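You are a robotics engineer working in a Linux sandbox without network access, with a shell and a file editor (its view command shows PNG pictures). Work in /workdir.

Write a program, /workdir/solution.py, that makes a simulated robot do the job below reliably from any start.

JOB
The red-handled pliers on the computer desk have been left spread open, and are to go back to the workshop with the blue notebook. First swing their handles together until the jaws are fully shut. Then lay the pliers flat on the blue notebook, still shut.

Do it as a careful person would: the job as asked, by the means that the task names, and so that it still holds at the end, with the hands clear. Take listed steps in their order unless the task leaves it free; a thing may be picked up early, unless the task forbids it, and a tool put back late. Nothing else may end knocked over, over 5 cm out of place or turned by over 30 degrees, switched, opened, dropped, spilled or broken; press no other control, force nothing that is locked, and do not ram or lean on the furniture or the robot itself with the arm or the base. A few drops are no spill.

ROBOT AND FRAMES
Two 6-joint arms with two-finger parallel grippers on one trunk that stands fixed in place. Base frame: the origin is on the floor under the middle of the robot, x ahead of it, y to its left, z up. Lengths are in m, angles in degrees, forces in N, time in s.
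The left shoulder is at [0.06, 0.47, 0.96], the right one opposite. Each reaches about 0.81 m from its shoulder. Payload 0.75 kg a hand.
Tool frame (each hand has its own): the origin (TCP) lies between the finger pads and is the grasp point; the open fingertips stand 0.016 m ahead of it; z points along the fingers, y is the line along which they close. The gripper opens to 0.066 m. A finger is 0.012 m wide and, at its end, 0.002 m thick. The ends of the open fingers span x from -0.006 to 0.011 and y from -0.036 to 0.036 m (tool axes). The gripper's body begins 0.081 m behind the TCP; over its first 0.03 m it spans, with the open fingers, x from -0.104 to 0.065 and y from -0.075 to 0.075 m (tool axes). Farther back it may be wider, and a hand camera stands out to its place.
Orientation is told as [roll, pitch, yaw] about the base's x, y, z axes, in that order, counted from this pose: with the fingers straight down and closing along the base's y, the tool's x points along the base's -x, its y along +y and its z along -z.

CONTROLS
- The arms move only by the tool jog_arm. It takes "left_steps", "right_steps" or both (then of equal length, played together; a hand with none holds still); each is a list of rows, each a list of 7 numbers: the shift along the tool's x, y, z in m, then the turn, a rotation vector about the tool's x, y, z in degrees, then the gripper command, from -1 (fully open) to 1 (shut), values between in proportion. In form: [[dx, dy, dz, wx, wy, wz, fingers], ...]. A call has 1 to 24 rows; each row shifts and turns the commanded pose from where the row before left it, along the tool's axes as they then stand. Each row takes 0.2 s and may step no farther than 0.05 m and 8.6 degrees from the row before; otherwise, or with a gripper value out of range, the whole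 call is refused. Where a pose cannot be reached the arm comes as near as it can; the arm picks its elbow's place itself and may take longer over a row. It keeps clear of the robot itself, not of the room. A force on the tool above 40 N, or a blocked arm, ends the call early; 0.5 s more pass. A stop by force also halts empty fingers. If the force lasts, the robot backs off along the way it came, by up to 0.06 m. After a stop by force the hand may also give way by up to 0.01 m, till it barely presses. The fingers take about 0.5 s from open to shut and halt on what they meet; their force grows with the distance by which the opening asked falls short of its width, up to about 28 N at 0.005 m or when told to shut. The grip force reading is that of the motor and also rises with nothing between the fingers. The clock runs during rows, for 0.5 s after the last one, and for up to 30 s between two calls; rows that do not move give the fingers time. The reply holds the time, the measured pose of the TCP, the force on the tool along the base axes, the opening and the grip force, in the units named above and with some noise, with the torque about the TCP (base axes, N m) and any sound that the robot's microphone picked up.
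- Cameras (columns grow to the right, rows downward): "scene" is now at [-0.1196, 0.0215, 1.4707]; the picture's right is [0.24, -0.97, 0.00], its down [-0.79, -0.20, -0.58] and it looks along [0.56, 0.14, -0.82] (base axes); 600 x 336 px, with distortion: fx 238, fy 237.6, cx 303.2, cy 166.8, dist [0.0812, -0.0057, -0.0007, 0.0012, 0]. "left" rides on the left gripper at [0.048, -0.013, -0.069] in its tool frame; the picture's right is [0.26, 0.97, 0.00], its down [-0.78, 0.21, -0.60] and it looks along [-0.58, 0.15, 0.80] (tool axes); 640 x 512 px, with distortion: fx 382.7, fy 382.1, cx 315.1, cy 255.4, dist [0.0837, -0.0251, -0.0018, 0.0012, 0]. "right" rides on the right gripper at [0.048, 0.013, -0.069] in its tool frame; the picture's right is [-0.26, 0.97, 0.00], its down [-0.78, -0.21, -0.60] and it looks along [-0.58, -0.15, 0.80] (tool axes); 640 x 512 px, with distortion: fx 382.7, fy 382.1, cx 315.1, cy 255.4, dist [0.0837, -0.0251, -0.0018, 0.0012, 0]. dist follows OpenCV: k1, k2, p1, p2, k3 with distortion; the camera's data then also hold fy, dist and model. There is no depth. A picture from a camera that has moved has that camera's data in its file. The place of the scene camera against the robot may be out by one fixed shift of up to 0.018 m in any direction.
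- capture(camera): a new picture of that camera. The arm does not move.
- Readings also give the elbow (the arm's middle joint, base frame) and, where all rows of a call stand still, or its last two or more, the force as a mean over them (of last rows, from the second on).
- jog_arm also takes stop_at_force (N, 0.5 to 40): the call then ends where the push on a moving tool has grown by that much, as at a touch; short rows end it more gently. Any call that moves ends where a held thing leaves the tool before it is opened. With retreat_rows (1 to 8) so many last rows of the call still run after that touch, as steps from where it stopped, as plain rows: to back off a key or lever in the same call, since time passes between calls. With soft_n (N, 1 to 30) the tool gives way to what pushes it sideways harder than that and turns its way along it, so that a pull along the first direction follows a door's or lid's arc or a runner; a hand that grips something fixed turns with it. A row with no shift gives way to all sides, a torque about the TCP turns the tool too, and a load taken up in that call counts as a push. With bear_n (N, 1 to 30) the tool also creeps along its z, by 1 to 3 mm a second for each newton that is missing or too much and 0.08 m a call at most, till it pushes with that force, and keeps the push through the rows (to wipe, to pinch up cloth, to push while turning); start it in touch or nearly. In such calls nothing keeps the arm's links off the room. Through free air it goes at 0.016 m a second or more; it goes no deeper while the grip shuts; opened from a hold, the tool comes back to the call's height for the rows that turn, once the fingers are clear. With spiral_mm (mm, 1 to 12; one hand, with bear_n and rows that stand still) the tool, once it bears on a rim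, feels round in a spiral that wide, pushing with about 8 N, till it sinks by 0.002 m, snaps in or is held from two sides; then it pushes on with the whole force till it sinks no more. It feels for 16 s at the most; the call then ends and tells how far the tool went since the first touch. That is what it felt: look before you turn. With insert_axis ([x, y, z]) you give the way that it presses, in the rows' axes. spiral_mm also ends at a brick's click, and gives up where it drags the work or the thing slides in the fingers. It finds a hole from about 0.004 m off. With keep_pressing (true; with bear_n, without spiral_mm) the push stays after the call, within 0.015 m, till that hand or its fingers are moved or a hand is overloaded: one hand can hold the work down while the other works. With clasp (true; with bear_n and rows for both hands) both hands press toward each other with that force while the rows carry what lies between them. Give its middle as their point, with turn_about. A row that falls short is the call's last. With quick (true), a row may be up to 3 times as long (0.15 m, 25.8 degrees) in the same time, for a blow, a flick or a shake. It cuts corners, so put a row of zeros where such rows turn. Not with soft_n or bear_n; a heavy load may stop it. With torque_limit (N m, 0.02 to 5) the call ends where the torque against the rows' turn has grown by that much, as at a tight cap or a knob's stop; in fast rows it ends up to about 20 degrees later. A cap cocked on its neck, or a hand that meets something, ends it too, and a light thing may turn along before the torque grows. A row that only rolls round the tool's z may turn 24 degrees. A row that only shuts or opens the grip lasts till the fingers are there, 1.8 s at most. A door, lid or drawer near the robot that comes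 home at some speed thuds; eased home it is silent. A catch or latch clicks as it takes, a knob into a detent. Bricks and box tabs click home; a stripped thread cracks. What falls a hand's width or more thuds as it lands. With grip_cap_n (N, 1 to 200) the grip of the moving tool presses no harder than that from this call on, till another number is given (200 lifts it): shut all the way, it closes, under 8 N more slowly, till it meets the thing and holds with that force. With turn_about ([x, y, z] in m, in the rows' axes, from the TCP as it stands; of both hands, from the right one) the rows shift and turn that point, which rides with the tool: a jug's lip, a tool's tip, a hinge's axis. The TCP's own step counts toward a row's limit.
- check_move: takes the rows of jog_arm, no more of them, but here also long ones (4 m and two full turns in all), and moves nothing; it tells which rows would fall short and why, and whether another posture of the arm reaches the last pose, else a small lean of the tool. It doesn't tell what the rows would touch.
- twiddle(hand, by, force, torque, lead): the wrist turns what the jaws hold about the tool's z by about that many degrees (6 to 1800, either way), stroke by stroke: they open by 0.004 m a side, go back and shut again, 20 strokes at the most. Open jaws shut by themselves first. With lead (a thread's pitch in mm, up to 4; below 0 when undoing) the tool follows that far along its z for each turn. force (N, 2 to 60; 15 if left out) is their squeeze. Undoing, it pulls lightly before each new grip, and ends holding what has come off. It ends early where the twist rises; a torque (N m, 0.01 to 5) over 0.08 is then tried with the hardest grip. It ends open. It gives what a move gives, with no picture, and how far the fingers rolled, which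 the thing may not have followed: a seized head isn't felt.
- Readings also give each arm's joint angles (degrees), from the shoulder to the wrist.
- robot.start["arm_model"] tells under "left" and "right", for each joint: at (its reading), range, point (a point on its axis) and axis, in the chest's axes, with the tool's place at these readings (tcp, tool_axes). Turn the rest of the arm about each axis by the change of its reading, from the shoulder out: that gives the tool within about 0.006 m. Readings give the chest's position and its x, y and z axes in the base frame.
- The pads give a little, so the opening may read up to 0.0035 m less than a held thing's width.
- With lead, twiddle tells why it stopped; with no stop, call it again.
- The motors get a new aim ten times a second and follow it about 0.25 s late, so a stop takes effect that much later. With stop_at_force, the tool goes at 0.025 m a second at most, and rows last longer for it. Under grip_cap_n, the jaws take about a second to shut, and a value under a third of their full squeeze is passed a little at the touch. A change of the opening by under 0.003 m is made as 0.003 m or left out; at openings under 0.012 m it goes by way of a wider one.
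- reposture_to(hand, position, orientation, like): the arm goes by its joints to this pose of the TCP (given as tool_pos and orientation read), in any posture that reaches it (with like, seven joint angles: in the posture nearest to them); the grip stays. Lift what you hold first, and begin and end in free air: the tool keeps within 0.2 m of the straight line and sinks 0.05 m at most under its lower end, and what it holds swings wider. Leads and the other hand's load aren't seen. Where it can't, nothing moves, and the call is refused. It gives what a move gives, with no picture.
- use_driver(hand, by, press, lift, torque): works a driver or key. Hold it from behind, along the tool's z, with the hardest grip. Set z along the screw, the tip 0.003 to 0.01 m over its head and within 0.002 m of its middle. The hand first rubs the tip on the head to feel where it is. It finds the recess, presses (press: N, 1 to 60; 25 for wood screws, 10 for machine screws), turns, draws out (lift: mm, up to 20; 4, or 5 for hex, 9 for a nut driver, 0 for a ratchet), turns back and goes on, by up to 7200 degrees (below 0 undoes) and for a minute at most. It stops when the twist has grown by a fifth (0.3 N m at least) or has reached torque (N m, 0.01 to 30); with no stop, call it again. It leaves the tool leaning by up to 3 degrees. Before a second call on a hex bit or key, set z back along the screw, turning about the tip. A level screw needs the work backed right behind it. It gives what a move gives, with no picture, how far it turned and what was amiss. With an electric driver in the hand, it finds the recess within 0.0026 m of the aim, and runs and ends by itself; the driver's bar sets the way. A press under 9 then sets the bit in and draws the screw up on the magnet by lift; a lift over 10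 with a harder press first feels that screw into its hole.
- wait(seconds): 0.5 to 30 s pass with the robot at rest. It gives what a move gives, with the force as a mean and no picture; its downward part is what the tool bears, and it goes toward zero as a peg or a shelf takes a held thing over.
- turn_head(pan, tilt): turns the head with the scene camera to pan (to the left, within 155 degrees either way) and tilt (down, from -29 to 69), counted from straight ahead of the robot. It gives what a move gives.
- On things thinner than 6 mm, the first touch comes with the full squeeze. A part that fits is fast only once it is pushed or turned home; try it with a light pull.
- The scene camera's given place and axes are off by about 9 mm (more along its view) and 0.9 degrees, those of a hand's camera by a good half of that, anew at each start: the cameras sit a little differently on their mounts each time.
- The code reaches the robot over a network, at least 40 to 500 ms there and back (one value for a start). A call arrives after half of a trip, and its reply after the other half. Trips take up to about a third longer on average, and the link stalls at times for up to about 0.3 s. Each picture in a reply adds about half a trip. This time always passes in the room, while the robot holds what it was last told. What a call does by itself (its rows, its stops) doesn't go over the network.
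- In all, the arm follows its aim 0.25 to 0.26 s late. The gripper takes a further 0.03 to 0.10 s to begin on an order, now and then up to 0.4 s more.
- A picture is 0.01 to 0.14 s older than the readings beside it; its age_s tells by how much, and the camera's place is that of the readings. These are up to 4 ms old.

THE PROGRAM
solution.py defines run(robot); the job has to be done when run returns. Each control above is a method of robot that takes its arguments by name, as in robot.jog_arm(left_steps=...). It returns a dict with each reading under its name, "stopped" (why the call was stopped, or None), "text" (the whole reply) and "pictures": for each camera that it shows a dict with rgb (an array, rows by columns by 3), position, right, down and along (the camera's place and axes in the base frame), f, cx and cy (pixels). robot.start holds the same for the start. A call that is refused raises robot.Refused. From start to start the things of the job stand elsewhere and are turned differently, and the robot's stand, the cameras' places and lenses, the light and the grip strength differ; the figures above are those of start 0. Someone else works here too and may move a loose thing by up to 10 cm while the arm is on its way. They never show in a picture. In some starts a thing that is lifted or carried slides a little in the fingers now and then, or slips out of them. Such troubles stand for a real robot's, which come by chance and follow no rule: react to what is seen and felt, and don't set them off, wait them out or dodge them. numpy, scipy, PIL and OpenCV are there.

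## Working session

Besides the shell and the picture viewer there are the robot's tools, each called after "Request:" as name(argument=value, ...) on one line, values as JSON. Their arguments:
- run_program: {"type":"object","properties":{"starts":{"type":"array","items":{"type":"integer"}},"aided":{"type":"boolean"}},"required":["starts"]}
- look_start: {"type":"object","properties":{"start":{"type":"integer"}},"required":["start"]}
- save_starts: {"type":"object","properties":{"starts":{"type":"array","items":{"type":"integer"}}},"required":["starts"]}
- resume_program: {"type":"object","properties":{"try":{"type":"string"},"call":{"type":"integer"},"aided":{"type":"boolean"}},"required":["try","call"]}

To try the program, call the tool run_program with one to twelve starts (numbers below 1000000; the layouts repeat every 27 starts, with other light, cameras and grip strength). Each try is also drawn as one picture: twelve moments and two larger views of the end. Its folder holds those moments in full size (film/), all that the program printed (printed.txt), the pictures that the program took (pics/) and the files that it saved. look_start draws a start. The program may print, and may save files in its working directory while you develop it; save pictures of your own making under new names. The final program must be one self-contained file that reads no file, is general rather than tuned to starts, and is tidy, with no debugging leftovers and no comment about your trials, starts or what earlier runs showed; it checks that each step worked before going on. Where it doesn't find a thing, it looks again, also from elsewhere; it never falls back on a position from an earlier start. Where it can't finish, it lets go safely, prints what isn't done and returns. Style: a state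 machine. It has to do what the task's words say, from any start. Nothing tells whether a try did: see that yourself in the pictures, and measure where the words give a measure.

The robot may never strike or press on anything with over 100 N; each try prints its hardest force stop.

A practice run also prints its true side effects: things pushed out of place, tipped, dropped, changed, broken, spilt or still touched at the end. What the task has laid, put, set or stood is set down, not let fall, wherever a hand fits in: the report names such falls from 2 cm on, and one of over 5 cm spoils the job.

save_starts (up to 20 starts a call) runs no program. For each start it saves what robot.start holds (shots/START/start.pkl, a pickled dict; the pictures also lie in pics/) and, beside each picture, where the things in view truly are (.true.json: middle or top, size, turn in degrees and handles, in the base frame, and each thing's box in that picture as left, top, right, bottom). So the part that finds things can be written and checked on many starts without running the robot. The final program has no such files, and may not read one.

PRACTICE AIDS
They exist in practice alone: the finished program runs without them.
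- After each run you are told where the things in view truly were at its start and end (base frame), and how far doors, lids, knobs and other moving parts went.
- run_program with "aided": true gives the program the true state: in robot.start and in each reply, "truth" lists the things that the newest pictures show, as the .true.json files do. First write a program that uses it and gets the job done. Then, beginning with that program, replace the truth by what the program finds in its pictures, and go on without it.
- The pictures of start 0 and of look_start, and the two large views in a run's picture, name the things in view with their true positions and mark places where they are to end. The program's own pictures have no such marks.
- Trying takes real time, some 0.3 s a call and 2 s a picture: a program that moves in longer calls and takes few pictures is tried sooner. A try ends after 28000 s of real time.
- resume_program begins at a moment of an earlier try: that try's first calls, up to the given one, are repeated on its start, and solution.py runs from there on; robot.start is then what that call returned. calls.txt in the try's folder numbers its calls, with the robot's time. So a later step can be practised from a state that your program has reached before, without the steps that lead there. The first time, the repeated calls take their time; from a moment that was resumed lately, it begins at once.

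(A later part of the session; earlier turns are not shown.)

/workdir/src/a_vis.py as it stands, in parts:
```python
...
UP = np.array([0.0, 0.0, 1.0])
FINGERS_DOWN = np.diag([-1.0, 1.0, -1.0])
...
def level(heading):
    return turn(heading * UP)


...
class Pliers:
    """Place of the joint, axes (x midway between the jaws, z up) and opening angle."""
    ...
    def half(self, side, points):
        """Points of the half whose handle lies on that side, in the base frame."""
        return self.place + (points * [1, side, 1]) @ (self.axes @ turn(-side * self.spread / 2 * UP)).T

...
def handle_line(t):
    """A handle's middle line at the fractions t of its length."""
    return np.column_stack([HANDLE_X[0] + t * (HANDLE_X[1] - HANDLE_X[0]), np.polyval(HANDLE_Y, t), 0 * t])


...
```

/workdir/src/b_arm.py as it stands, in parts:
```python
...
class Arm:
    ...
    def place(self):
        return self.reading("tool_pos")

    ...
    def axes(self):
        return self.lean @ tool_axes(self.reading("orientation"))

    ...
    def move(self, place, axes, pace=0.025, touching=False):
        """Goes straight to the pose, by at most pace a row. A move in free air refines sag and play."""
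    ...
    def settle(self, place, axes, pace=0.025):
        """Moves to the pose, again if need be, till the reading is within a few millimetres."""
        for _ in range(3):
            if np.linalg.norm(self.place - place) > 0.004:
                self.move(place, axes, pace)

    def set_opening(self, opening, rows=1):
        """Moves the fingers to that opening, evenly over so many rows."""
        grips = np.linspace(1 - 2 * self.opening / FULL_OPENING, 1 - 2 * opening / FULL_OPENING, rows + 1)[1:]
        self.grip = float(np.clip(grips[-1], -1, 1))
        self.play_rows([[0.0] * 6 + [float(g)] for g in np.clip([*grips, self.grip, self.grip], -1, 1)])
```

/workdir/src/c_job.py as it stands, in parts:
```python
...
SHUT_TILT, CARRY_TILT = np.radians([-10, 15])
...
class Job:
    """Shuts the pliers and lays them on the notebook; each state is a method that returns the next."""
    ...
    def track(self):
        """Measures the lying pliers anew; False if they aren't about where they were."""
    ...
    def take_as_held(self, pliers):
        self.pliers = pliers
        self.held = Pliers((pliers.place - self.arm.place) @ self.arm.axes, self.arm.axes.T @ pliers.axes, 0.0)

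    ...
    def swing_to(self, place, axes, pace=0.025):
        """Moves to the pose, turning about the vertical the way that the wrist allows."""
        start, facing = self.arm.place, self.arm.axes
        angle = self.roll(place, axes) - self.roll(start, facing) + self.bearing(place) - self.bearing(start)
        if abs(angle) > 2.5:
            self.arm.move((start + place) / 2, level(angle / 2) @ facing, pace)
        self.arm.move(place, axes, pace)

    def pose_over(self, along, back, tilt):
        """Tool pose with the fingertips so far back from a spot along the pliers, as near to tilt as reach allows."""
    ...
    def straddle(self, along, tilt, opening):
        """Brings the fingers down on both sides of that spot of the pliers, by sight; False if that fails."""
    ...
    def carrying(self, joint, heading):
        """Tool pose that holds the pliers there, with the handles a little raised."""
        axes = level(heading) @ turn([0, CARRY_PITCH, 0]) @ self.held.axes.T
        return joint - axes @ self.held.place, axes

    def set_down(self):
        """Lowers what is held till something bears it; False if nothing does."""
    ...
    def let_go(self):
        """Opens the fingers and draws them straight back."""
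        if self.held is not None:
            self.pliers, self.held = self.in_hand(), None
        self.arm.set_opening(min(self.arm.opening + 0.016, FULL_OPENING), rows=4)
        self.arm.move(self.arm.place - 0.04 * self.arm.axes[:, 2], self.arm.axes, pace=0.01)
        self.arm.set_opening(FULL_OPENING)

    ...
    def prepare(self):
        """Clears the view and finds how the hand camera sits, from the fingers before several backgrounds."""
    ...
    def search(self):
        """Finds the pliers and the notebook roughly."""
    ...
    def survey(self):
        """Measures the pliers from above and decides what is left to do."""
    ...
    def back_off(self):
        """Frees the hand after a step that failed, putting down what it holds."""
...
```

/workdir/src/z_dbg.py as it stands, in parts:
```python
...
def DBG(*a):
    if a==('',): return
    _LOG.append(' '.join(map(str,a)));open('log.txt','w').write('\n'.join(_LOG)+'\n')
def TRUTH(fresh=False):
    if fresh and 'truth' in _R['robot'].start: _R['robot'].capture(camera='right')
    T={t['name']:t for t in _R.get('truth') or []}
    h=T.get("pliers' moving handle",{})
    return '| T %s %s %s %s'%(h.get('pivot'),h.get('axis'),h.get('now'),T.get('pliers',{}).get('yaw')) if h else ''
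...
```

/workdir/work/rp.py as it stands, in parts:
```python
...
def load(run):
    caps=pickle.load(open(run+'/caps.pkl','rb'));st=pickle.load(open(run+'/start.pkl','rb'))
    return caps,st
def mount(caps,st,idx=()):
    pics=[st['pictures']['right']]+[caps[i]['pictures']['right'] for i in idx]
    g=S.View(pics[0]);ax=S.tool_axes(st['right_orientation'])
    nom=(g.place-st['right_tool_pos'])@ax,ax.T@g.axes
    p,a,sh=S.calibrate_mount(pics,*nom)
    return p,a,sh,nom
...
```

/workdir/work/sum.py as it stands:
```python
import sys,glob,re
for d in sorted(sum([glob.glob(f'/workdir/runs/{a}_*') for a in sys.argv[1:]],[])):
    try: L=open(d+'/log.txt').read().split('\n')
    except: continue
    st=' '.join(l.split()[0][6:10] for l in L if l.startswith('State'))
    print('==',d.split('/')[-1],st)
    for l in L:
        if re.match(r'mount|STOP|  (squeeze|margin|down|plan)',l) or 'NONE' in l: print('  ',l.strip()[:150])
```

View /workdir/runs/013_start27/film.png

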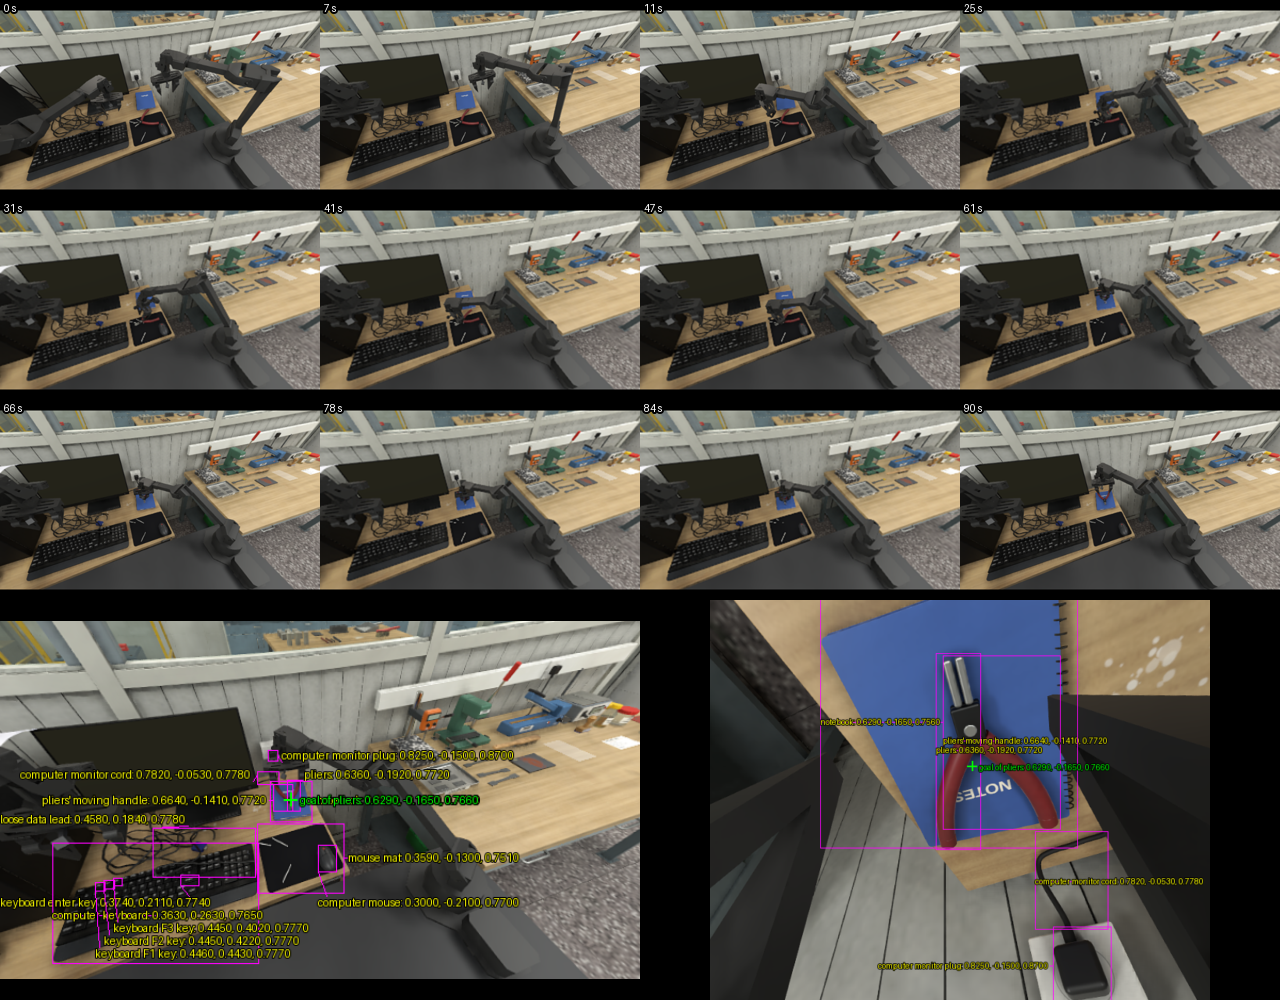

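```bash
cd /workdir && cat > src/y_test.py <<'E'


CASES = {c: p for c, p in enumerate([(0.0, -0.02, 150), (-0.05, 0.04, 180), (0.03, 0.02, 0), (0.03, 0.035, 55), (0.0, -0.09, -90), (0.06, 0.0, 110), (0.0, 0.04, 102), (-0.06, -0.02, -140)])}
_job_run = run
def run(robot):
    try: n = int(open('/tmp/case_counter').read())
    except Exception: n = None
    import zlib
    key = zlib.crc32(robot.start['pictures']['scene']['rgb'].tobytes())
    case = CASES[PICK.get(tuple(robot.start['right_tool_pos']), key % 8)]
    DBG('CASE', case)
    j = Job(robot)
    j.prepare(); j.search(); j.survey()
    p0 = j.pliers.place.copy()
    for _ in range(3):
        try:
            if not j.straddle(0.003, CARRY_TILT, 0.042):
                j.back_off(); j.survey(); continue
            j.arm.set_opening(0.0, rows=8)
            j.take_as_held(j.pliers)
            z = p0[2] + 0.02
            j.arm.settle(*j.carrying(np.r_[p0[:2], z], j.pliers.heading), pace=0.01)
            j.swing_to(*j.carrying(np.r_[p0[0] + case[0], p0[1] + case[1], z], np.radians(case[2])))
            j.set_down(); j.let_go()
            break
        except Stopped:
            j.back_off(); j.survey()
    j.swing_to(np.array([0.43, -0.36, 1.05]), FINGERS_DOWN)
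    start = dict(robot.start); start.update({k: v for k, v in j.arm.reply.items() if k not in ('pictures', 'arm_model')})
    start['pictures'] = robot.capture(camera='right')['pictures']
    robot.start = start
    DBG('STOP-- TEST BEGINS', case, TRUTH())
    _job_run(robot)
E
python3 - <<'E'
import pickle
P={}
for c,s in enumerate([0,1,2,3,4,5,6,7]):
    st=pickle.load(open(f'/workdir/shots/{s}/start.pkl','rb'));P[tuple(st['right_tool_pos'])]=c
print(P)
open('/workdir/src/y_test.py','a').write('PICK = %r\n'%P)
E
cat src/a_vis.py src/b_arm.py src/c_job.py src/y_test.py src/z_dbg.py > solution.py; sed -i "/case_counter/d;/except Exception: n = None/d" solution.py src/y_test.py; python3 -c "import ast;ast.parse(open('solution.py').read())"
```

```text
{(0.434, -0.3655, 1.0533): 0, (0.3607, -0.3865, 1.0113): 1, (0.3476, -0.2827, 1.0335): 2, (0.4389, -0.3617, 1.0421): 3, (0.3349, -0.2507, 1.0594): 4, (0.4581, -0.3627, 1.0007): 5, (0.4181, -0.4256, 1.0222): 6, (0.4414, -0.3979, 0.9655): 7}
```

Request:
run_program(starts=[0,2,3], aided=true)

```text
start 0: the program ran to its end; ended at 119 s after 68 calls; force stops 0; side effects: none; picture: runs/014_start0/film.png
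truly, at the start (base frame, m): pliers' moving handle middle [0.46, -0.116, 0.762], turned to 24.9 degrees (shut 0.0, open 25.0); pliers middle [0.385, -0.114, 0.764], turned 90.0 degrees; notebook middle [0.629, -0.165, 0.756], turned -98.0 degrees; keyboard enter key middle [0.374, 0.211, 0.774], slid to -0.0 (shut 0.0, open 0.003); loose data lead middle [0.458, 0.184, 0.778]; loose cable tie middle [0.438, -0.025, 0.754]; loose cable tie middle [0.428, -0.078, 0.754]; computer keyboard middle [0.363, 0.263, 0.765], turned -92.0 degrees; video plug middle [0.503, 0.187, 0.758], turned -30.0 degrees; mouse mat middle [0.359, -0.13, 0.751], turned 0.0 degrees; computer mouse middle [0.3, -0.21, 0.77], turned 0.0 degrees; monitor power button middle [0.701, -0.02, 0.809], slid to -0.0 (shut 0.0, open 0.003); keyboard F3 key middle [0.445, 0.402, 0.777], slid to -0.0 (shut 0.0, open 0.003); computer monitor middle [0.709, 0.215, 0.932], turned -90.0 degrees; keyboard F2 key middle [0.445, 0.422, 0.777], slid to -0.0 (shut 0.0, open 0.003)
truly, at the end (base frame, m): pliers' moving handle middle [0.645, -0.141, 0.772], turned to 0.0 degrees (shut 0.0, open 25.0); pliers middle [0.614, -0.189, 0.772], turned 167.0 degrees; notebook middle [0.629, -0.165, 0.756], turned -98.0 degrees; loose cable tie middle [0.428, -0.078, 0.754]; loose cable tie middle [0.438, -0.025, 0.754]; monitor power button middle [0.701, -0.02, 0.809], slid to -0.0 (shut 0.0, open 0.003); mouse mat middle [0.359, -0.13, 0.751], turned 0.0 degrees; computer mouse middle [0.3, -0.21, 0.77], turned 0.0 degrees; computer monitor plug middle [0.825, -0.15, 0.87], turned -90.0 degrees; computer monitor cord middle [0.782, -0.053, 0.778]; computer power button middle [0.404, 0.547, 1.085], slid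 to -0.0 (shut 0.0, open 0.003); keyboard enter key middle [0.374, 0.211, 0.774], slid to -0.0 (shut 0.0, open 0.003); computer keyboard middle [0.363, 0.263, 0.765], turned -92.0 degrees; loose data lead middle [0.458, 0.184, 0.778]; keyboard F3 key middle [0.445, 0.402, 0.777], slid to -0.0 (shut 0.0, open 0.003); keyboard F2 key middle [0.445, 0.422, 0.777], slid to -0.0 (shut 0.0, open 0.003)
truly, parts that move: pliers' moving handle turns from 0 (shut) to 25 (open) degrees: 24.9 at the start, 0 to 24.9 on the way, 0 at the end; keyboard enter key slides from 0 (shut) to 3 (open) mm: -0 at the start, -0 to -0 on the way, -0 at the end; monitor power button slides from 0 (shut) to 3 (open) mm: -0 at the start, -0 to -0 on the way, -0 at the end; keyboard F3 key slides from 0 (shut) to 3 (open) mm: -0 at the start, -0 to -0 on the way, -0 at the end; keyboard F2 key slides from 0 (shut) to 3 (open) mm: -0 at the start, -0 to -0 on the way, -0 at the end; keyboard F1 key slides from 0 (shut) to 3 (open) mm: -0 at the start, -0 to -0 on the way, -0 at the end; keyboard escape key slides from 0 (shut) to 3 (open) mm: -0 at the start, -0 to -0 on the way, -0 at the end; computer power button slides from 0 (shut) to 3 (open) mm: -0 at the start, -0 to -0 on the way, -0 at the end

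start 2: the program ran to its end; ended at 128 s after 67 calls; force stops 0; side effects: none; picture: runs/014_start2/film.png
truly, at the start (base frame, m): pliers' moving handle middle [0.41, -0.116, 0.762], turned to 24.9 degrees (shut 0.0, open 25.0); pliers middle [0.335, -0.114, 0.764], turned 90.0 degrees; notebook middle [0.582, -0.203, 0.756], turned -92.0 degrees; loose cable tie middle [0.388, -0.025, 0.754]; loose cable tie middle [0.378, -0.078, 0.754]; loose data lead middle [0.408, 0.184, 0.778]; mouse mat middle [0.309, -0.13, 0.751], turned 0.0 degrees; computer mouse middle [0.25, -0.21, 0.77], turned 0.0 degrees; keyboard enter key middle [0.324, 0.211, 0.774], slid to -0.0 (shut 0.0, open 0.003); video plug middle [0.453, 0.187, 0.758], turned -30.0 degrees; computer keyboard middle [0.313, 0.263, 0.765], turned -92.0 degrees; monitor power button middle [0.651, -0.02, 0.809], slid to -0.0 (shut 0.0, open 0.003); computer monitor middle [0.659, 0.215, 0.932], turned -90.0 degrees; keyboard F3 key middle [0.395, 0.402, 0.777], slid to -0.0 (shut 0.0, open 0.003); computer monitor cord middle [0.732, -0.053, 0.778]
truly, at the end (base frame, m): pliers' moving handle middle [0.61, -0.182, 0.772], turned to -0.0 degrees (shut 0.0, open 25.0); pliers middle [0.585, -0.234, 0.772], turned 175.0 degrees; notebook middle [0.582, -0.203, 0.756], turned -92.0 degrees; loose cable tie middle [0.378, -0.078, 0.754]; monitor power button middle [0.651, -0.02, 0.809], slid to -0.0 (shut 0.0, open 0.003); mouse mat middle [0.309, -0.13, 0.751], turned 0.0 degrees; loose cable tie middle [0.39, -0.026, 0.754]; computer monitor plug middle [0.775, -0.15, 0.87], turned -90.0 degrees; computer mouse middle [0.25, -0.21, 0.77], turned 0.0 degrees; keyboard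 enter key middle [0.324, 0.211, 0.774], slid to -0.0 (shut 0.0, open 0.003); computer monitor cord middle [0.732, -0.053, 0.778]; computer keyboard middle [0.313, 0.263, 0.765], turned -92.0 degrees; loose data lead middle [0.404, 0.183, 0.778]; keyboard F3 key middle [0.395, 0.402, 0.777], slid to -0.0 (shut 0.0, open 0.003); video plug middle [0.453, 0.187, 0.758], turned -30.0 degrees; keyboard F2 key middle [0.395, 0.422, 0.777], slid to -0.0 (shut 0.0, open 0.003)
truly, parts that move: pliers' moving handle turns from 0 (shut) to 25 (open) degrees: 24.9 at the start, 0 to 24.9 on the way, -0 at the end; keyboard enter key slides from 0 (shut) to 3 (open) mm: -0 at the start, -0 to -0 on the way, -0 at the end; monitor power button slides from 0 (shut) to 3 (open) mm: -0 at the start, -0 to -0 on the way, -0 at the end; keyboard F3 key slides from 0 (shut) to 3 (open) mm: -0 at the start, -0 to -0 on the way, -0 at the end; keyboard F2 key slides from 0 (shut) to 3 (open) mm: -0 at the start, -0 to -0 on the way, -0 at the end; keyboard F1 key slides from 0 (shut) to 3 (open) mm: -0 at the start, -0 to -0 on the way, -0 at the end; keyboard escape key slides from 0 (shut) to 3 (open) mm: -0 at the start, -0 to -0 on the way, -0 at the end

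start 3: the program ran to its end; ended at 218 s after 114 calls; force stops 1, the hardest at 40 N; side effects: none; picture: runs/014_start3/film.png
truly, at the start (base frame, m): pliers' moving handle middle [0.408, -0.117, 0.762], turned to 24.0 degrees (shut 0.0, open 25.0); pliers middle [0.334, -0.113, 0.764], turned 90.0 degrees; notebook middle [0.568, -0.168, 0.756], turned -84.0 degrees; loose cable tie middle [0.388, -0.025, 0.754]; loose cable tie middle [0.377, -0.077, 0.754]; mouse mat middle [0.309, -0.13, 0.751], turned 0.0 degrees; keyboard enter key middle [0.324, 0.211, 0.774], slid to -0.0 (shut 0.0, open 0.003); loose data lead middle [0.408, 0.184, 0.778]; computer mouse middle [0.25, -0.21, 0.77], turned 0.0 degrees; video plug middle [0.453, 0.187, 0.758], turned -30.0 degrees; computer keyboard middle [0.313, 0.263, 0.765], turned -92.0 degrees; computer monitor plug middle [0.775, -0.15, 0.87], turned -90.0 degrees; monitor power button middle [0.651, -0.02, 0.809], slid to -0.0 (shut 0.0, open 0.003)
truly, at the end (base frame, m): pliers' moving handle middle [0.575, -0.128, 0.772], turned to 0.0 degrees (shut 0.0, open 25.0); pliers middle [0.562, -0.184, 0.772], turned -173.0 degrees; notebook middle [0.568, -0.169, 0.756], turned -84.0 degrees; loose cable tie middle [0.377, -0.077, 0.754]; loose cable tie middle [0.388, -0.025, 0.754]; mouse mat middle [0.309, -0.13, 0.751], turned 0.0 degrees; monitor power button middle [0.651, -0.02, 0.809], slid to -0.0 (shut 0.0, open 0.003); computer mouse middle [0.25, -0.21, 0.77], turned 0.0 degrees; computer monitor plug middle [0.775, -0.15, 0.87], turned -90.0 degrees; keyboard enter key middle [0.324, 0.211, 0.774], slid to -0.0 (shut 0.0, open 0.003); computer power button middle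 [0.354, 0.547, 1.085], slid to -0.0 (shut 0.0, open 0.003); computer monitor cord middle [0.732, -0.053, 0.778]; computer keyboard middle [0.313, 0.263, 0.765], turned -92.0 degrees; loose data lead middle [0.408, 0.184, 0.778]; keyboard F3 key middle [0.395, 0.402, 0.777], slid to -0.0 (shut 0.0, open 0.003); keyboard F2 key middle [0.395, 0.422, 0.777], slid to -0.0 (shut 0.0, open 0.003)
truly, parts that move: pliers' moving handle turns from 0 (shut) to 25 (open) degrees: 24 at the start, 0 to 24 on the way, 0 at the end; keyboard enter key slides from 0 (shut) to 3 (open) mm: -0 at the start, -0 to -0 on the way, -0 at the end; monitor power button slides from 0 (shut) to 3 (open) mm: -0 at the start, -0 to -0 on the way, -0 at the end; computer power button slides from 0 (shut) to 3 (open) mm: -0 at the start, -0 to -0 on the way, -0 at the end; keyboard F3 key slides from 0 (shut) to 3 (open) mm: -0 at the start, -0 to -0 on the way, -0 at the end; keyboard F2 key slides from 0 (shut) to 3 (open) mm: -0 at the start, -0 to -0 on the way, -0 at the end; keyboard F1 key slides from 0 (shut) to 3 (open) mm: -0 at the start, -0 to -0 on the way, -0 at the end; keyboard escape key slides from 0 (shut) to 3 (open) mm: -0 at the start, -0 to -0 on the way, -0 at the end
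```

```bash
cd /workdir && python3 work/sum.py 014 | grep -v 'mount\|plan'; grep -v '^   ' runs/014_start3/log.txt | cut -c1-200 | sed -n 1,60p
```

```text
== 014_start0 PREP SEAR SURV GRAS LIFT CARR CARR LAY_ SURV
   down 0.0188 | T [0.416, -0.103, 0.763] [-0.08, -0.01, 1.0] -0.0 150.0
   STOP-- TEST BEGINS (0.0, -0.02, 150) | T [0.416, -0.104, 0.763] [-0.08, -0.07, 0.99] -0.0 150.0
   down 0.0219 | T [0.584, -0.157, 0.773] [-0.07, -0.06, 1.0] 0.0 167.0
   margin 0.0132 0.69
== 014_start2 PREP SEAR SURV GRAS LIFT CARR CARR LAY_ SURV
   down 0.019 | T [0.397, -0.061, 0.763] [0.09, -0.02, 1.0] 0.2 -3.0
   STOP-- TEST BEGINS (0.03, 0.02, 0) | T [0.397, -0.061, 0.764] [-0.02, 0.0, 1.0] 0.0 -3.0
   down 0.0242 | T [0.552, -0.206, 0.772] [-0.05, -0.04, 1.0] -0.0 175.0
   margin 0.0081 0.67
== 014_start3 PREP SEAR SURV GRAS LIFT CARR BACK SURV GRAS LIFT CARR LAY_ SURV
   down 0.0143 | T [0.393, -0.046, 0.764] [0.04, -0.02, 1.0] 0.1 59.0
   down 0.0171 | T [0.393, -0.047, 0.766] [0.01, 0.01, 1.0] 0.0 67.0
   STOP-- TEST BEGINS (0.03, 0.035, 55) | T [0.393, -0.047, 0.764] [-0.01, -0.02, 1.0] 0.0 67.0
   hold 0.0214 32.5 NONE | T [0.478, -0.127, 0.789] [0.08, -0.01, 1.0] 0.0 -174.0
   down 0.0172 | T [0.482, -0.124, 0.772] [-0.02, -0.02, 1.0] 0.0 -174.0
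   down 0.0236 | T [0.524, -0.163, 0.773] [-0.05, -0.09, 0.99] 0.1 -173.0
   margin 0.0035 0.68
CASE (0.03, 0.035, 55)
mount [ 0.0028 -0.0025  0.0066] 1.0 
  scene [ 0.356 -0.088  0.762] 105.0 0.99
  notebook [ 0.563 -0.178  0.762] 8.0 0.721 None
  spot [ 0.347 -0.067  0.762] 100.0 0.97
  survey [ 0.3494 -0.0685  0.7613] h98.6 z[ 0.056 -0.078] s24.3 tool[-22.7  -4.8 135.5] lean[0. 0. 0.] | T [0.36, -0.078, 0.764] [0.02, -0.03, 1.0] 24.0 90.0
  match [-0.005   0.0093  0.    ] 0.99 105.0
  track [ 0.3539 -0.0765  0.764 ] h98.6 z[-0.006 -0.017] s23.9 tool[-21.8  -2.9  60.7] lean[-4.5 -3.2  0. ] | T [0.36, -0.078, 0.764] [0.02, -0.03, 1.0] 24.0 90.0
  track [ 0.355  -0.0757  0.7651] h98.5 z[-0.018  0.   ] s24.3 tool[ 2.1  3.1 33.4] lean[-5.4 -2.8  0. ] | T [0.36, -0.078, 0.764] [0.02, -0.03, 1.0] 24.0 90.0
  track [ 0.3543 -0.0756  0.7651] h98.5 z[-0.    -0.003] s24.1 tool[ 0.1 -0.2 35.6] lean[-5.4 -1.8  0.1] | T [0.36, -0.078, 0.764] [0.02, -0.03, 1.0] 24.0 90.0
  down 0.0143 | T [0.393, -0.046, 0.764] [0.04, -0.02, 1.0] 0.1 59.0
  spot [ 0.39  -0.049  0.766] 55.0 0.99
  survey [ 0.3888 -0.0457  0.7676] h56.2 z[-0.013 -0.001] s-0.6 tool[-50.7  -6.6 124.5] lean[-5.6 -1.8  0.1] | T [0.393, -0.046, 0.764] [-0.01, -0.02, 1.0] 0.0 59.0
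  match [-0.0044  0.0057  0.    ] 1.0 55.0
  track [ 0.3881 -0.0437  0.7681] h55.9 z[-0.007  0.004] s-0.7 tool[-24.5  -4.8  62.2] lean[-5.7 -1.   0.1] | T [0.393, -0.046, 0.764] [-0.01, -0.02, 1.0] 0.0 59.0
  track [ 0.3886 -0.0431  0.7669] h55.7 z[-0.008  0.002] s-0.9 tool[-1.8 -0.9 37.1] lean[-5.5 -0.6  0.2] | T [0.393, -0.046, 0.764] [-0.01, -0.02, 1.0] 0.0 59.0
  down 0.0171 | T [0.393, -0.047, 0.766] [0.01, 0.01, 1.0] 0.0 67.0
STOP-- TEST BEGINS (0.03, 0.035, 55) | T [0.393, -0.047, 0.764] [-0.01, -0.02, 1.0] 0.0 67.0
State.PREPARE 103.4
mount [ 0.0026 -0.0026  0.0064] 1.0 
State.SEARCH 108.5
  scene [ 0.392 -0.052  0.762] 65.0 1.0
  notebook [ 0.563 -0.178  0.762] 6.0 0.72 None
State.SURVEY 108.5
  spot [ 0.383 -0.034  0.762] 65.0 0.98
  survey [ 0.3855 -0.0345  0.7653] h64.5 z[ 0.018 -0.089] s-0.4 tool[-30.7 -16.4 130.3] lean[0. 0. 0.] | T [0.393, -0.047, 0.764] [-0.01, -0.02, 1.0] 0.0 67.0
  match [-0.0023  0.0084  0.    ] 1.0 65.0
State.GRASP 115.6
  track [ 0.3888 -0.0437  0.7677] h63.8 z[-0.008 -0.004] s-0.6 tool[-20.1  -1.1  54.5] lean[-5.1 -1.   0. ] | T [0.393, -0.047, 0.764] [-0.01, -0.02, 1.0] 0.0 67.0
  track [ 0.3893 -0.0436  0.7667] h63.9 z[-0.005 -0.001] s-0.9 tool[ 1.9 -1.2 38.5] lean[-5.4 -0.6  0. ] | T [0.393, -0.047, 0.764] [-0.01, -0.02, 1.0] 0.0 67.0
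  track [ 0.3894 -0.0434  0.7667] h63.7 z[-0.002  0.001] s-0.9 tool[ 0.9  0.  35.2] lean[-5.4 -0.3  0. ] | T [0.393, -0.047, 0.764] [-0.01, -0.02, 1.0] 0.0 67.0
  hold 0.0214 32.4 [ 0.3905 -0.0428  0.7663] h63.9 z[-0.008  0.003] s-0.1 tool[ 2.9  0.3 12.5] lean[-5.3 -0.1  0. ] | T [0.393, -0.048, 0.764] [-0.01, -0.01, 1.0] 0.0 67.0
State.LIFT 133.0
  hold 0.0214 32.3 [ 0.3899 -0.0426  0.7974] h64.4 z[0.026 0.02 ] s0.0 tool[ 3.   0.1 12.4] lean[-5.3 -0.1  0. ] | T [0.393, -0.048, 0.795] [0.01, 0.02, 1.0] 0.0 67.0
State.CARRY 136.3
  plan [ 0.525 -0.167  0.798] 183.0 0.018 0.101
  hold 0.0214 32.5 NONE | T [0.478, -0.127, 0.789] [0.08, -0.01, 1.0] 0.0 -174.0
State.BACK_OFF 142.2
  down 0.0172 | T [0.482, -0.124, 0.772] [-0.02, -0.02, 1.0] 0.0 -174.0
State.SURVEY 164.6
  spot [ 0.479 -0.131  0.775] -175.0 0.97
  survey [ 0.4811 -0.1288  0.7681] h-177.0 z[-0.004  0.028] s0.2 tool[-53.9  -4.6 139.4] lean[-5.3 -0.1  0. ] | T [0.482, -0.124, 0.772] [0.0, 0.0, 1.0] 0.0 -174.0
State.GRASP 167.1
  track [ 0.4831 -0.1272  0.77  ] h-177.9 z[0.004 0.023] s0.3 tool[-21.9   3.4  66.1] lean[-5.3 -0.1  0. ] | T [0.482, -0.124, 0.772] [0.0, 0.0, 1.0] 0.0 -174.0
  track [ 0.4822 -0.1252  0.7719] h-177.6 z[0.008 0.026] s-0.2 tool[ 3.1  4.6 31.2] lean[-5.3 -0.1  0. ] | T [0.482, -0.124, 0.772] [0.0, 0.0, 1.0] 0.0 -174.0
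  track [ 0.4816 -0.1249  0.7724] h-177.5 z[0.009 0.027] s-0.5 tool[ 1.9 -2.5 32.2] lean[-5.3 -0.1  0. ] | T [0.482, -0.124, 0.772] [0.0, 0.0, 1.0] 0.0 -174.0
  hold 0.0214 32.2 [ 0.4839 -0.1259  0.7724] h-177.4 z[0.018 0.048] s0.1 tool[-0.3 -1.3 11.3] lean[-5.3 -0.1  0. ] | T [0.483, -0.125, 0.772] [0.0, -0.01, 1.0] 0.0 -174.0
State.LIFT 185.9
  hold 0.0214 32.2 [ 0.4823 -0.1276  0.7955] h-177.6 z[-0.016  0.026] s0.0 tool[-0.3 -1.2 11.2] lean[-5.3 -0.1  0. ] | T [0.481, -0.126, 0.794] [-0.05, -0.05, 1.0] 0.0 -174.0
State.CARRY 190.3
  plan [ 0.525 -0.167  0.798] 183.0 0.018 0.114
  hold 0.0214 32.2 [ 0.5227 -0.1687  0.7982] h-177.2 z[-0.021  0.023] s0.0 tool[ 0.2 -1.  10.9] lean[-5.3 -0.1  0. ] | T [0.521, -0.166, 0.796] [-0.05, -0.08, 1.0] 0.0 -174.0
  match [0.0015 0.0114 0.    ] 0.19 170.0
  notebook [ 0.563 -0.181  0.762] 6.0 0.332 (array([ 0.563, -0.178,  0.762]), 0.33)
State.LAY_DOWN 193.6
  plan [ 0.525 -0.167  0.798] 183.0 0.018 0.118
  down 0.0236 | T [0.524, -0.163, 0.773] [-0.05, -0.09, 0.99] 0.1 -173.0
State.SURVEY 214.5
  spot [ 0.522 -0.169  0.775] -175.0 1.0
  survey [ 0.5235 -0.1675  0.7703] h-176.2 z[-0.004  0.026] s0.0 tool[-45.7  -3.2 141.4] lean[-5.3 -0.1  0. ] | T [0.524, -0.163, 0.772] [0.0, 0.0, 1.0] 0.0 -173.0
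```

View /workdir/runs/014_start3/film.png

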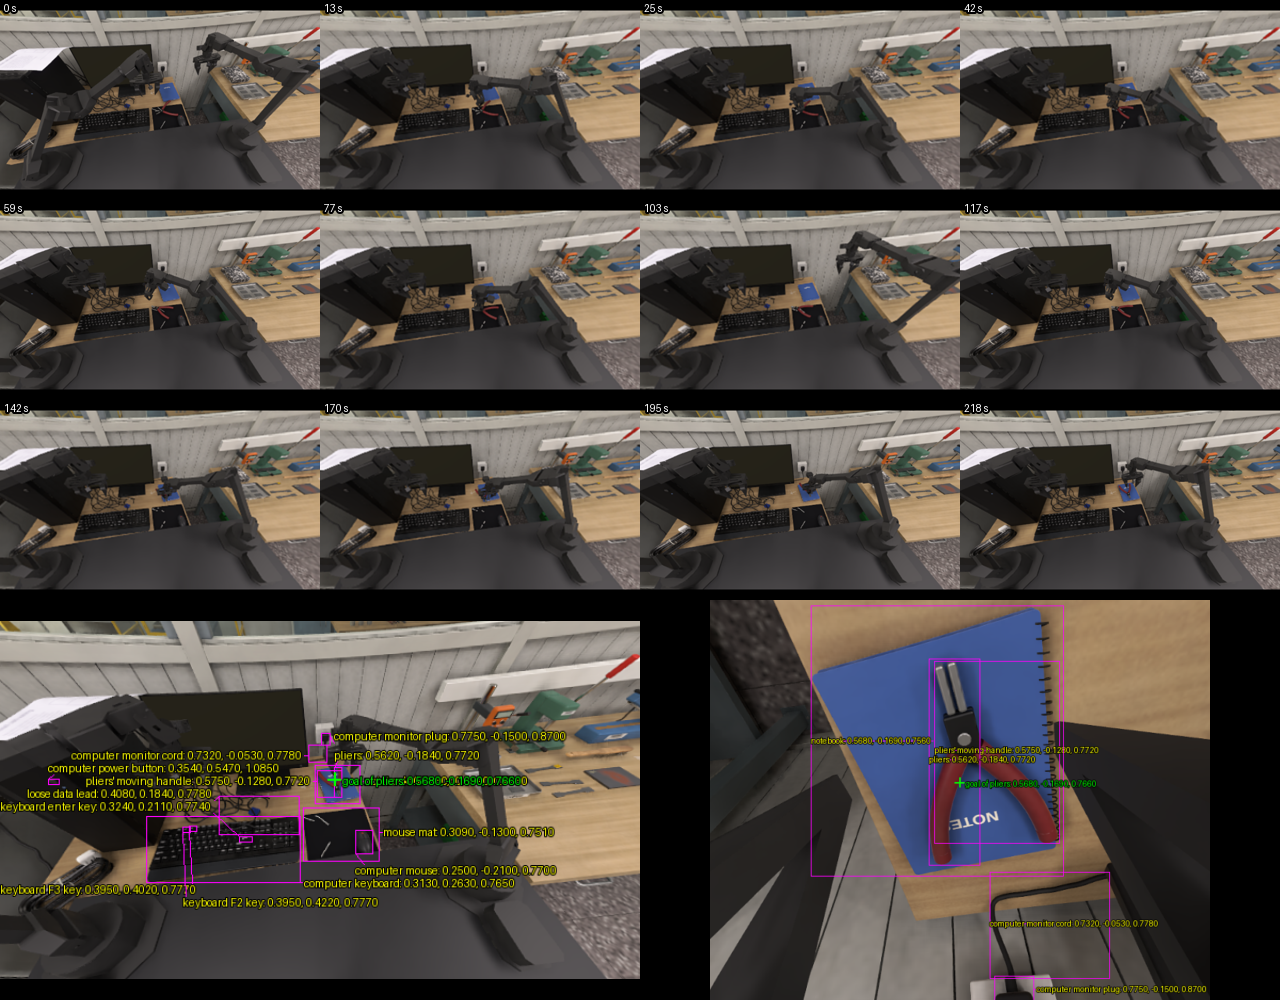

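```bash
cd /workdir && sed -n 20,45p runs/014_start3/log.txt | cut -c1-150; sed -n 14,34p runs/014_start3/calls.txt | tr '\n' ';'; echo; grep -n -B9 'NONE' runs/014_start3/log.txt | cut -c1-150; cd work; python3 - <<'E'
from rp import *
M=pickle.load(open('../runs/014_start3/moves.pkl','rb'))
for m in M[7:20]: print(len(m),np.degrees(m[0]).round(1), np.degrees(m[1]).round(1) if len(m)>1 else '',np.degrees(m[2]-m[1]).round(1) if len(m)>1 else '')
caps,st=load('../runs/014_start3');m=pickle.load(open('../runs/014_start3/mount.pkl','rb'))
print(st['arm_model']['right']['range'])
idx=[i for i,c in enumerate(caps) if 'right' in c['pictures'] and 0.015<c['read']['right_opening']<0.025]
print([(i,caps[i]['read']['time']) for i in idx])
sel=[i for i in idx if 134<caps[i]['read']['time']<143]
cv2.imwrite('a.png',np.hstack([caps[i]['pictures']['right']['rgb'][:,:,::-1] for i in sel]))
E
```

```text
  track [ 0.3543 -0.0756  0.7651] h98.5 z[-0.    -0.003] s24.1 tool[ 0.1 -0.2 35.6] lean[-5.4 -1.8  0.1] | T [0.36, -0.078, 0.764] [0.02, -0.03, 1.0] 
   move [ 0.354 -0.072  0.777] off [1.5 0.7 0.5] [-0.  -0.1 -0.1]
   move [ 0.358 -0.073  0.796] off [ 0.1  0.6 -1.5] [ 0.   0.4 -0.1]
   move [ 0.391 -0.04   0.796] off [ 0.7  0.6 -3.3] [0.1 0.  0.5]
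   move [ 0.392 -0.04   0.783] off [0.5 0.8 3.4] [0.2 0.  0.4]
   move [ 0.392 -0.04   0.778] off [0.9 1.  0.1] [-0.1 -0.1 -0.1]
   move [ 0.392 -0.04   0.773] off [1.4 2.6 4.6] [ 0.6 -0.5  0.3]
   move [ 0.393 -0.037  0.778] off [0.4 0.4 1.1] [0. 0. 0.]
  down 0.0143 | T [0.393, -0.046, 0.764] [0.04, -0.02, 1.0] 0.1 59.0
   move [ 0.408 -0.015  0.873] off [ -8.5 -11.1  -3.9] [ 0.4 -0.4  0.4]
   move [ 0.414 -0.007  0.901] off [ 0.9  0.9 -7.8] [-0.5  0.3  0.2]
  spot [ 0.39  -0.049  0.766] 55.0 0.99
   fit [(58, 58), (12, 12), (12, 12)]
  survey [ 0.3888 -0.0457  0.7676] h56.2 z[-0.013 -0.001] s-0.6 tool[-50.7  -6.6 124.5] lean[-5.6 -1.8  0.1] | T [0.393, -0.046, 0.764] [-0.01, -0.02,
  match [-0.0044  0.0057  0.    ] 1.0 55.0
   move [ 0.404 -0.02   0.825] off [1.5 1.1 3.5] [ 0.4 -0.2 -0.4]
   fit [(58, 58), (12, 12), (12, 12)]
  track [ 0.3881 -0.0437  0.7681] h55.9 z[-0.007  0.004] s-0.7 tool[-24.5  -4.8  62.2] lean[-5.7 -1.   0.1] | T [0.393, -0.046, 0.764] [-0.01, -0.02, 
   move [ 0.392 -0.036  0.801] off [1.9 1.5 1.3] [ 0.2 -0.2  0.1]
   fit [(58, 58), (11, 12), (6, 10)]
  track [ 0.3886 -0.0431  0.7669] h55.7 z[-0.008  0.002] s-0.9 tool[-1.8 -0.9 37.1] lean[-5.5 -0.6  0.2] | T [0.393, -0.046, 0.764] [-0.01, -0.02, 1.0
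   move [ 0.39  -0.04   0.779] off [2.2 3.1 2.9] [ 0.5 -0.3 -0.3]
   move [ 0.39  -0.04   0.779] off [0.1 0.5 1. ] [ 0.  0. -0.]
   move [ 0.358 -0.076  0.795] off [-2.  -0.4 -6.4] [-0.4  0.2  0. ]
   move [ 0.358 -0.076  0.795] off [-0.5  0.3  1.5] [ 0.2  0.2 -0.4]
   move [ 0.388 -0.041  0.795] off [ 0.5 -1.9  1. ] [-0.3  0.3  0.1]
14 24.8 s jog_arm;15 27.1 s jog_arm;16 30.6 s jog_arm;17 32.6 s jog_arm;18 35.7 s jog_arm;19 38.0 s jog_arm;20 40.1 s jog_arm;21 42.1 s jog_arm;22 44.0 s jog_arm;23 44.4 s capture;24 46.8 s jog_arm;25 48.7 s jog_arm;26 50.8 s jog_arm;27 53.6 s jog_arm;28 55.3 s jog_arm;29 57.7 s jog_arm;30 58.1 s capture;31 59.0 s capture;32 61.6 s jog_arm;33 61.9 s capture;34 64.6 s jog_arm;
84-  hold 0.0214 32.3 [ 0.3899 -0.0426  0.7974] h64.4 z[0.026 0.02 ] s0.0 tool[ 3.   0.1 12.4] lean[-5.3 -0.1  0. ] | T [0.393, -0.048, 0.795] [0.01, 
85-State.CARRY 136.3
86-  plan [ 0.525 -0.167  0.798] 183.0 0.018 0.101
87-   move [ 0.477 -0.124  0.811] off [-2.9 -3.7 -5.1] [-0.5  0.6 -0.6]
88-   fit [(4, 17), (11, 12), (3, 10)]
89-   fit [(5, 17), (11, 12), (3, 10)]
90-   fit [(8, 16), (8, 12), (5, 10)]
91-   fit [(4, 17), (11, 12), (3, 10)]
92-   fit [(10, 16), (1, 12), (1, 8)]
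93:  hold 0.0214 32.5 NONE | T [0.478, -0.127, 0.789] [0.08, -0.01, 1.0] 0.0 -174.0
10 [ 55.8  46.9  72.4  -5.9  68.1 139.8] [ 55.9  46.   70.5  -7.1  72.4 140.1] [-0.1  0.4 -0.4  0.4  0.2 -0.2]
10 [ 55.8  46.3  70.1  -6.8  72.7 139.9] [ 51.1  62.9  37.5   3.6  93.2 175. ] [ 0.   0.5 -0.4 -0.1 -0.2 -0.3]
10 [ 51.1  63.4  37.    3.5  93.1 174.7] [ 51.1  64.2  37.4   3.5  92.  174.7] [ 0.  -0.1 -0.4  0.   0.4 -0.4]
10 [ 51.1  64.1  36.9   3.5  92.3 174.3] [ 51.1  64.7  37.5   3.5  91.4 174.6] [ 0.   0.5 -1.1 -0.1  0.6  0.1]
10 [ 51.1  65.2  36.3   3.4  92.  174.8] [ 51.1  65.1  37.5   3.5  90.9 174.6] [ 0.1 -0.4 -0.3 -0.1 -0.2 -0.1]
10 [ 51.1  64.7  37.3   3.5  90.8 174.5] [ 51.1  64.7  37.3   3.5  90.8 174.5] [-0.   0.1 -0.5 -0.   0.4  0. ]
1 [ 51.2  64.8  36.7   3.4  91.  174.5]  
10 [ 51.3  66.8  21.9   3.5 101.7 175. ] [ 51.4  63.3  19.2   3.4 106.5 175. ] [-0.  -1.   5.1 -0.  -3.2 -0. ]
10 [ 51.4  62.5  22.2   3.4 104.6 175. ] [ 50.7  48.   45.3   5.6  81.  165.5] [ 0.   1.3 -1.  -0.1  0.3 -0.2]
10 [ 50.7  49.3  44.2   5.5  81.4 165.3] [ 51.5  53.6  49.2   3.3  78.2 166.2] [-0.1 -0.1 -0.4  0.1  0.2  0.3]
10 [ 51.4  53.4  48.8   3.4  78.4 166.4] [ 52.2  57.   47.4   1.2  83.8 167.3] [-0.   0.4 -1.  -0.1  0.4 -0.1]
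10 [ 52.2  57.4  46.2   1.3  84.5 167.3] [ 52.2  57.6  50.7   0.8  79.7 167.4] [-0.   0.2 -1.   0.1  0.2  0.3]
10 [ 52.2  57.7  49.7   0.9  79.9 167.7] [ 52.2  57.6  50.7   0.8  79.7 167.4] [ 0.   0.  -0.3  0.   0.2  0. ]
[[-175.0, 175.0], [-104.0, 70.0], [0.0, 0.0], [2.0, 178.0], [-175.0, 175.0], [-105.0, 126.0], [-175.0, 175.0]]
[(7, 44.0), (12, 91.4), (21, 133.0), (22, 136.3), (23, 142.2), (24, 157.5), (29, 185.9), (30, 190.3), (31, 193.6), (33, 207.6)]
```

View /workdir/work/a.png

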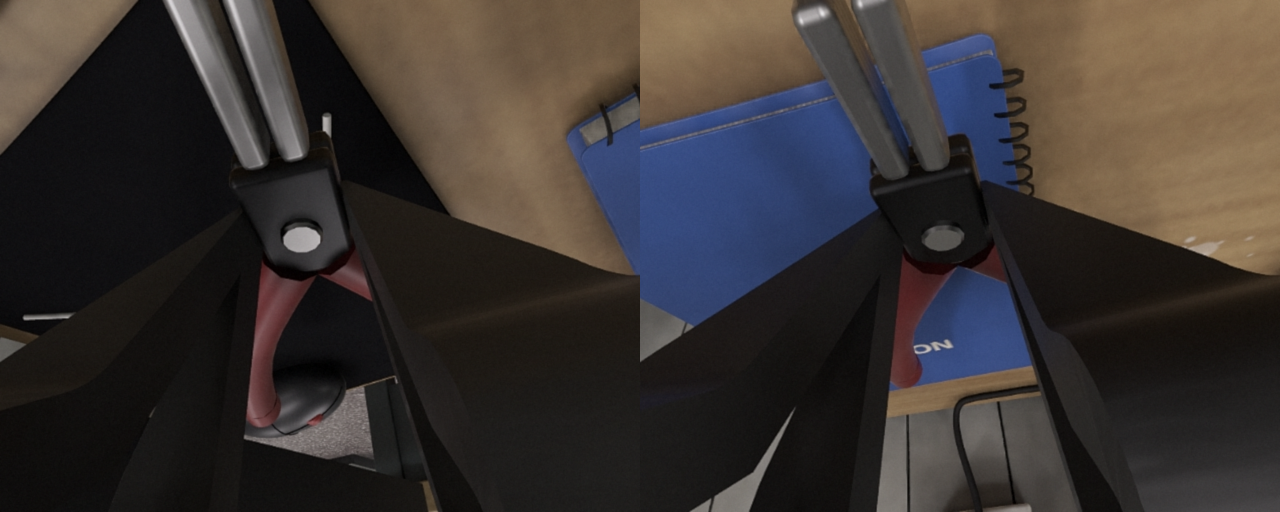

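```bash
cd /workdir && python3 - <<'E'
p='src/c_job.py';s=open(p).read()
s=s.replace('"""Opens the fingers and draws them straight back."""','"""Opens the fingers and draws them straight up."""')
s=s.replace("self.arm.move(self.arm.place - 0.04 * self.arm.axes[:, 2], self.arm.axes, pace=0.01)","self.arm.move(self.arm.place + 0.04 * UP, self.arm.axes, pace=0.01)")
open(p,'w').write(s)
p='src/y_test.py';s=open(p).read()
s=s.replace('''            if not j.straddle(0.003, CARRY_TILT, 0.042):
                j.back_off(); j.survey(); continue
''','''            j.arm.move(*j.pose_over(0.0, 0.045, 0.0)); j.track()
            j.arm.move(*j.pose_over(-0.02, 0.03, 0.0)); j.track()
            real = j.pliers
            a, b = real.half(1, handle_line(np.array([0.25, 0.3])))
            d = a - b
            j.pliers = Pliers(a, level(np.arctan2(d[1], d[0])), 0.0)
            j.arm.move(*j.pose_over(0.0, 0.03, 0.0)); j.arm.set_opening(0.032)
            for _ in range(2): j.arm.move(*j.pose_over(0.0, 0.0, 0.0), pace=0.008)
            j.pliers = real
''').replace("z = p0[2] + 0.02","z = p0[2] + 0.015")
open(p,'w').write(s)
E
cat > buildtest.sh <<'E'
cd /workdir; cat src/a_vis.py src/b_arm.py src/c_job.py src/y_test.py src/z_dbg.py > solution.py; python3 -c "import ast;ast.parse(open('solution.py').read())"
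E
bash buildtest.sh
```

```text
(no output)
```

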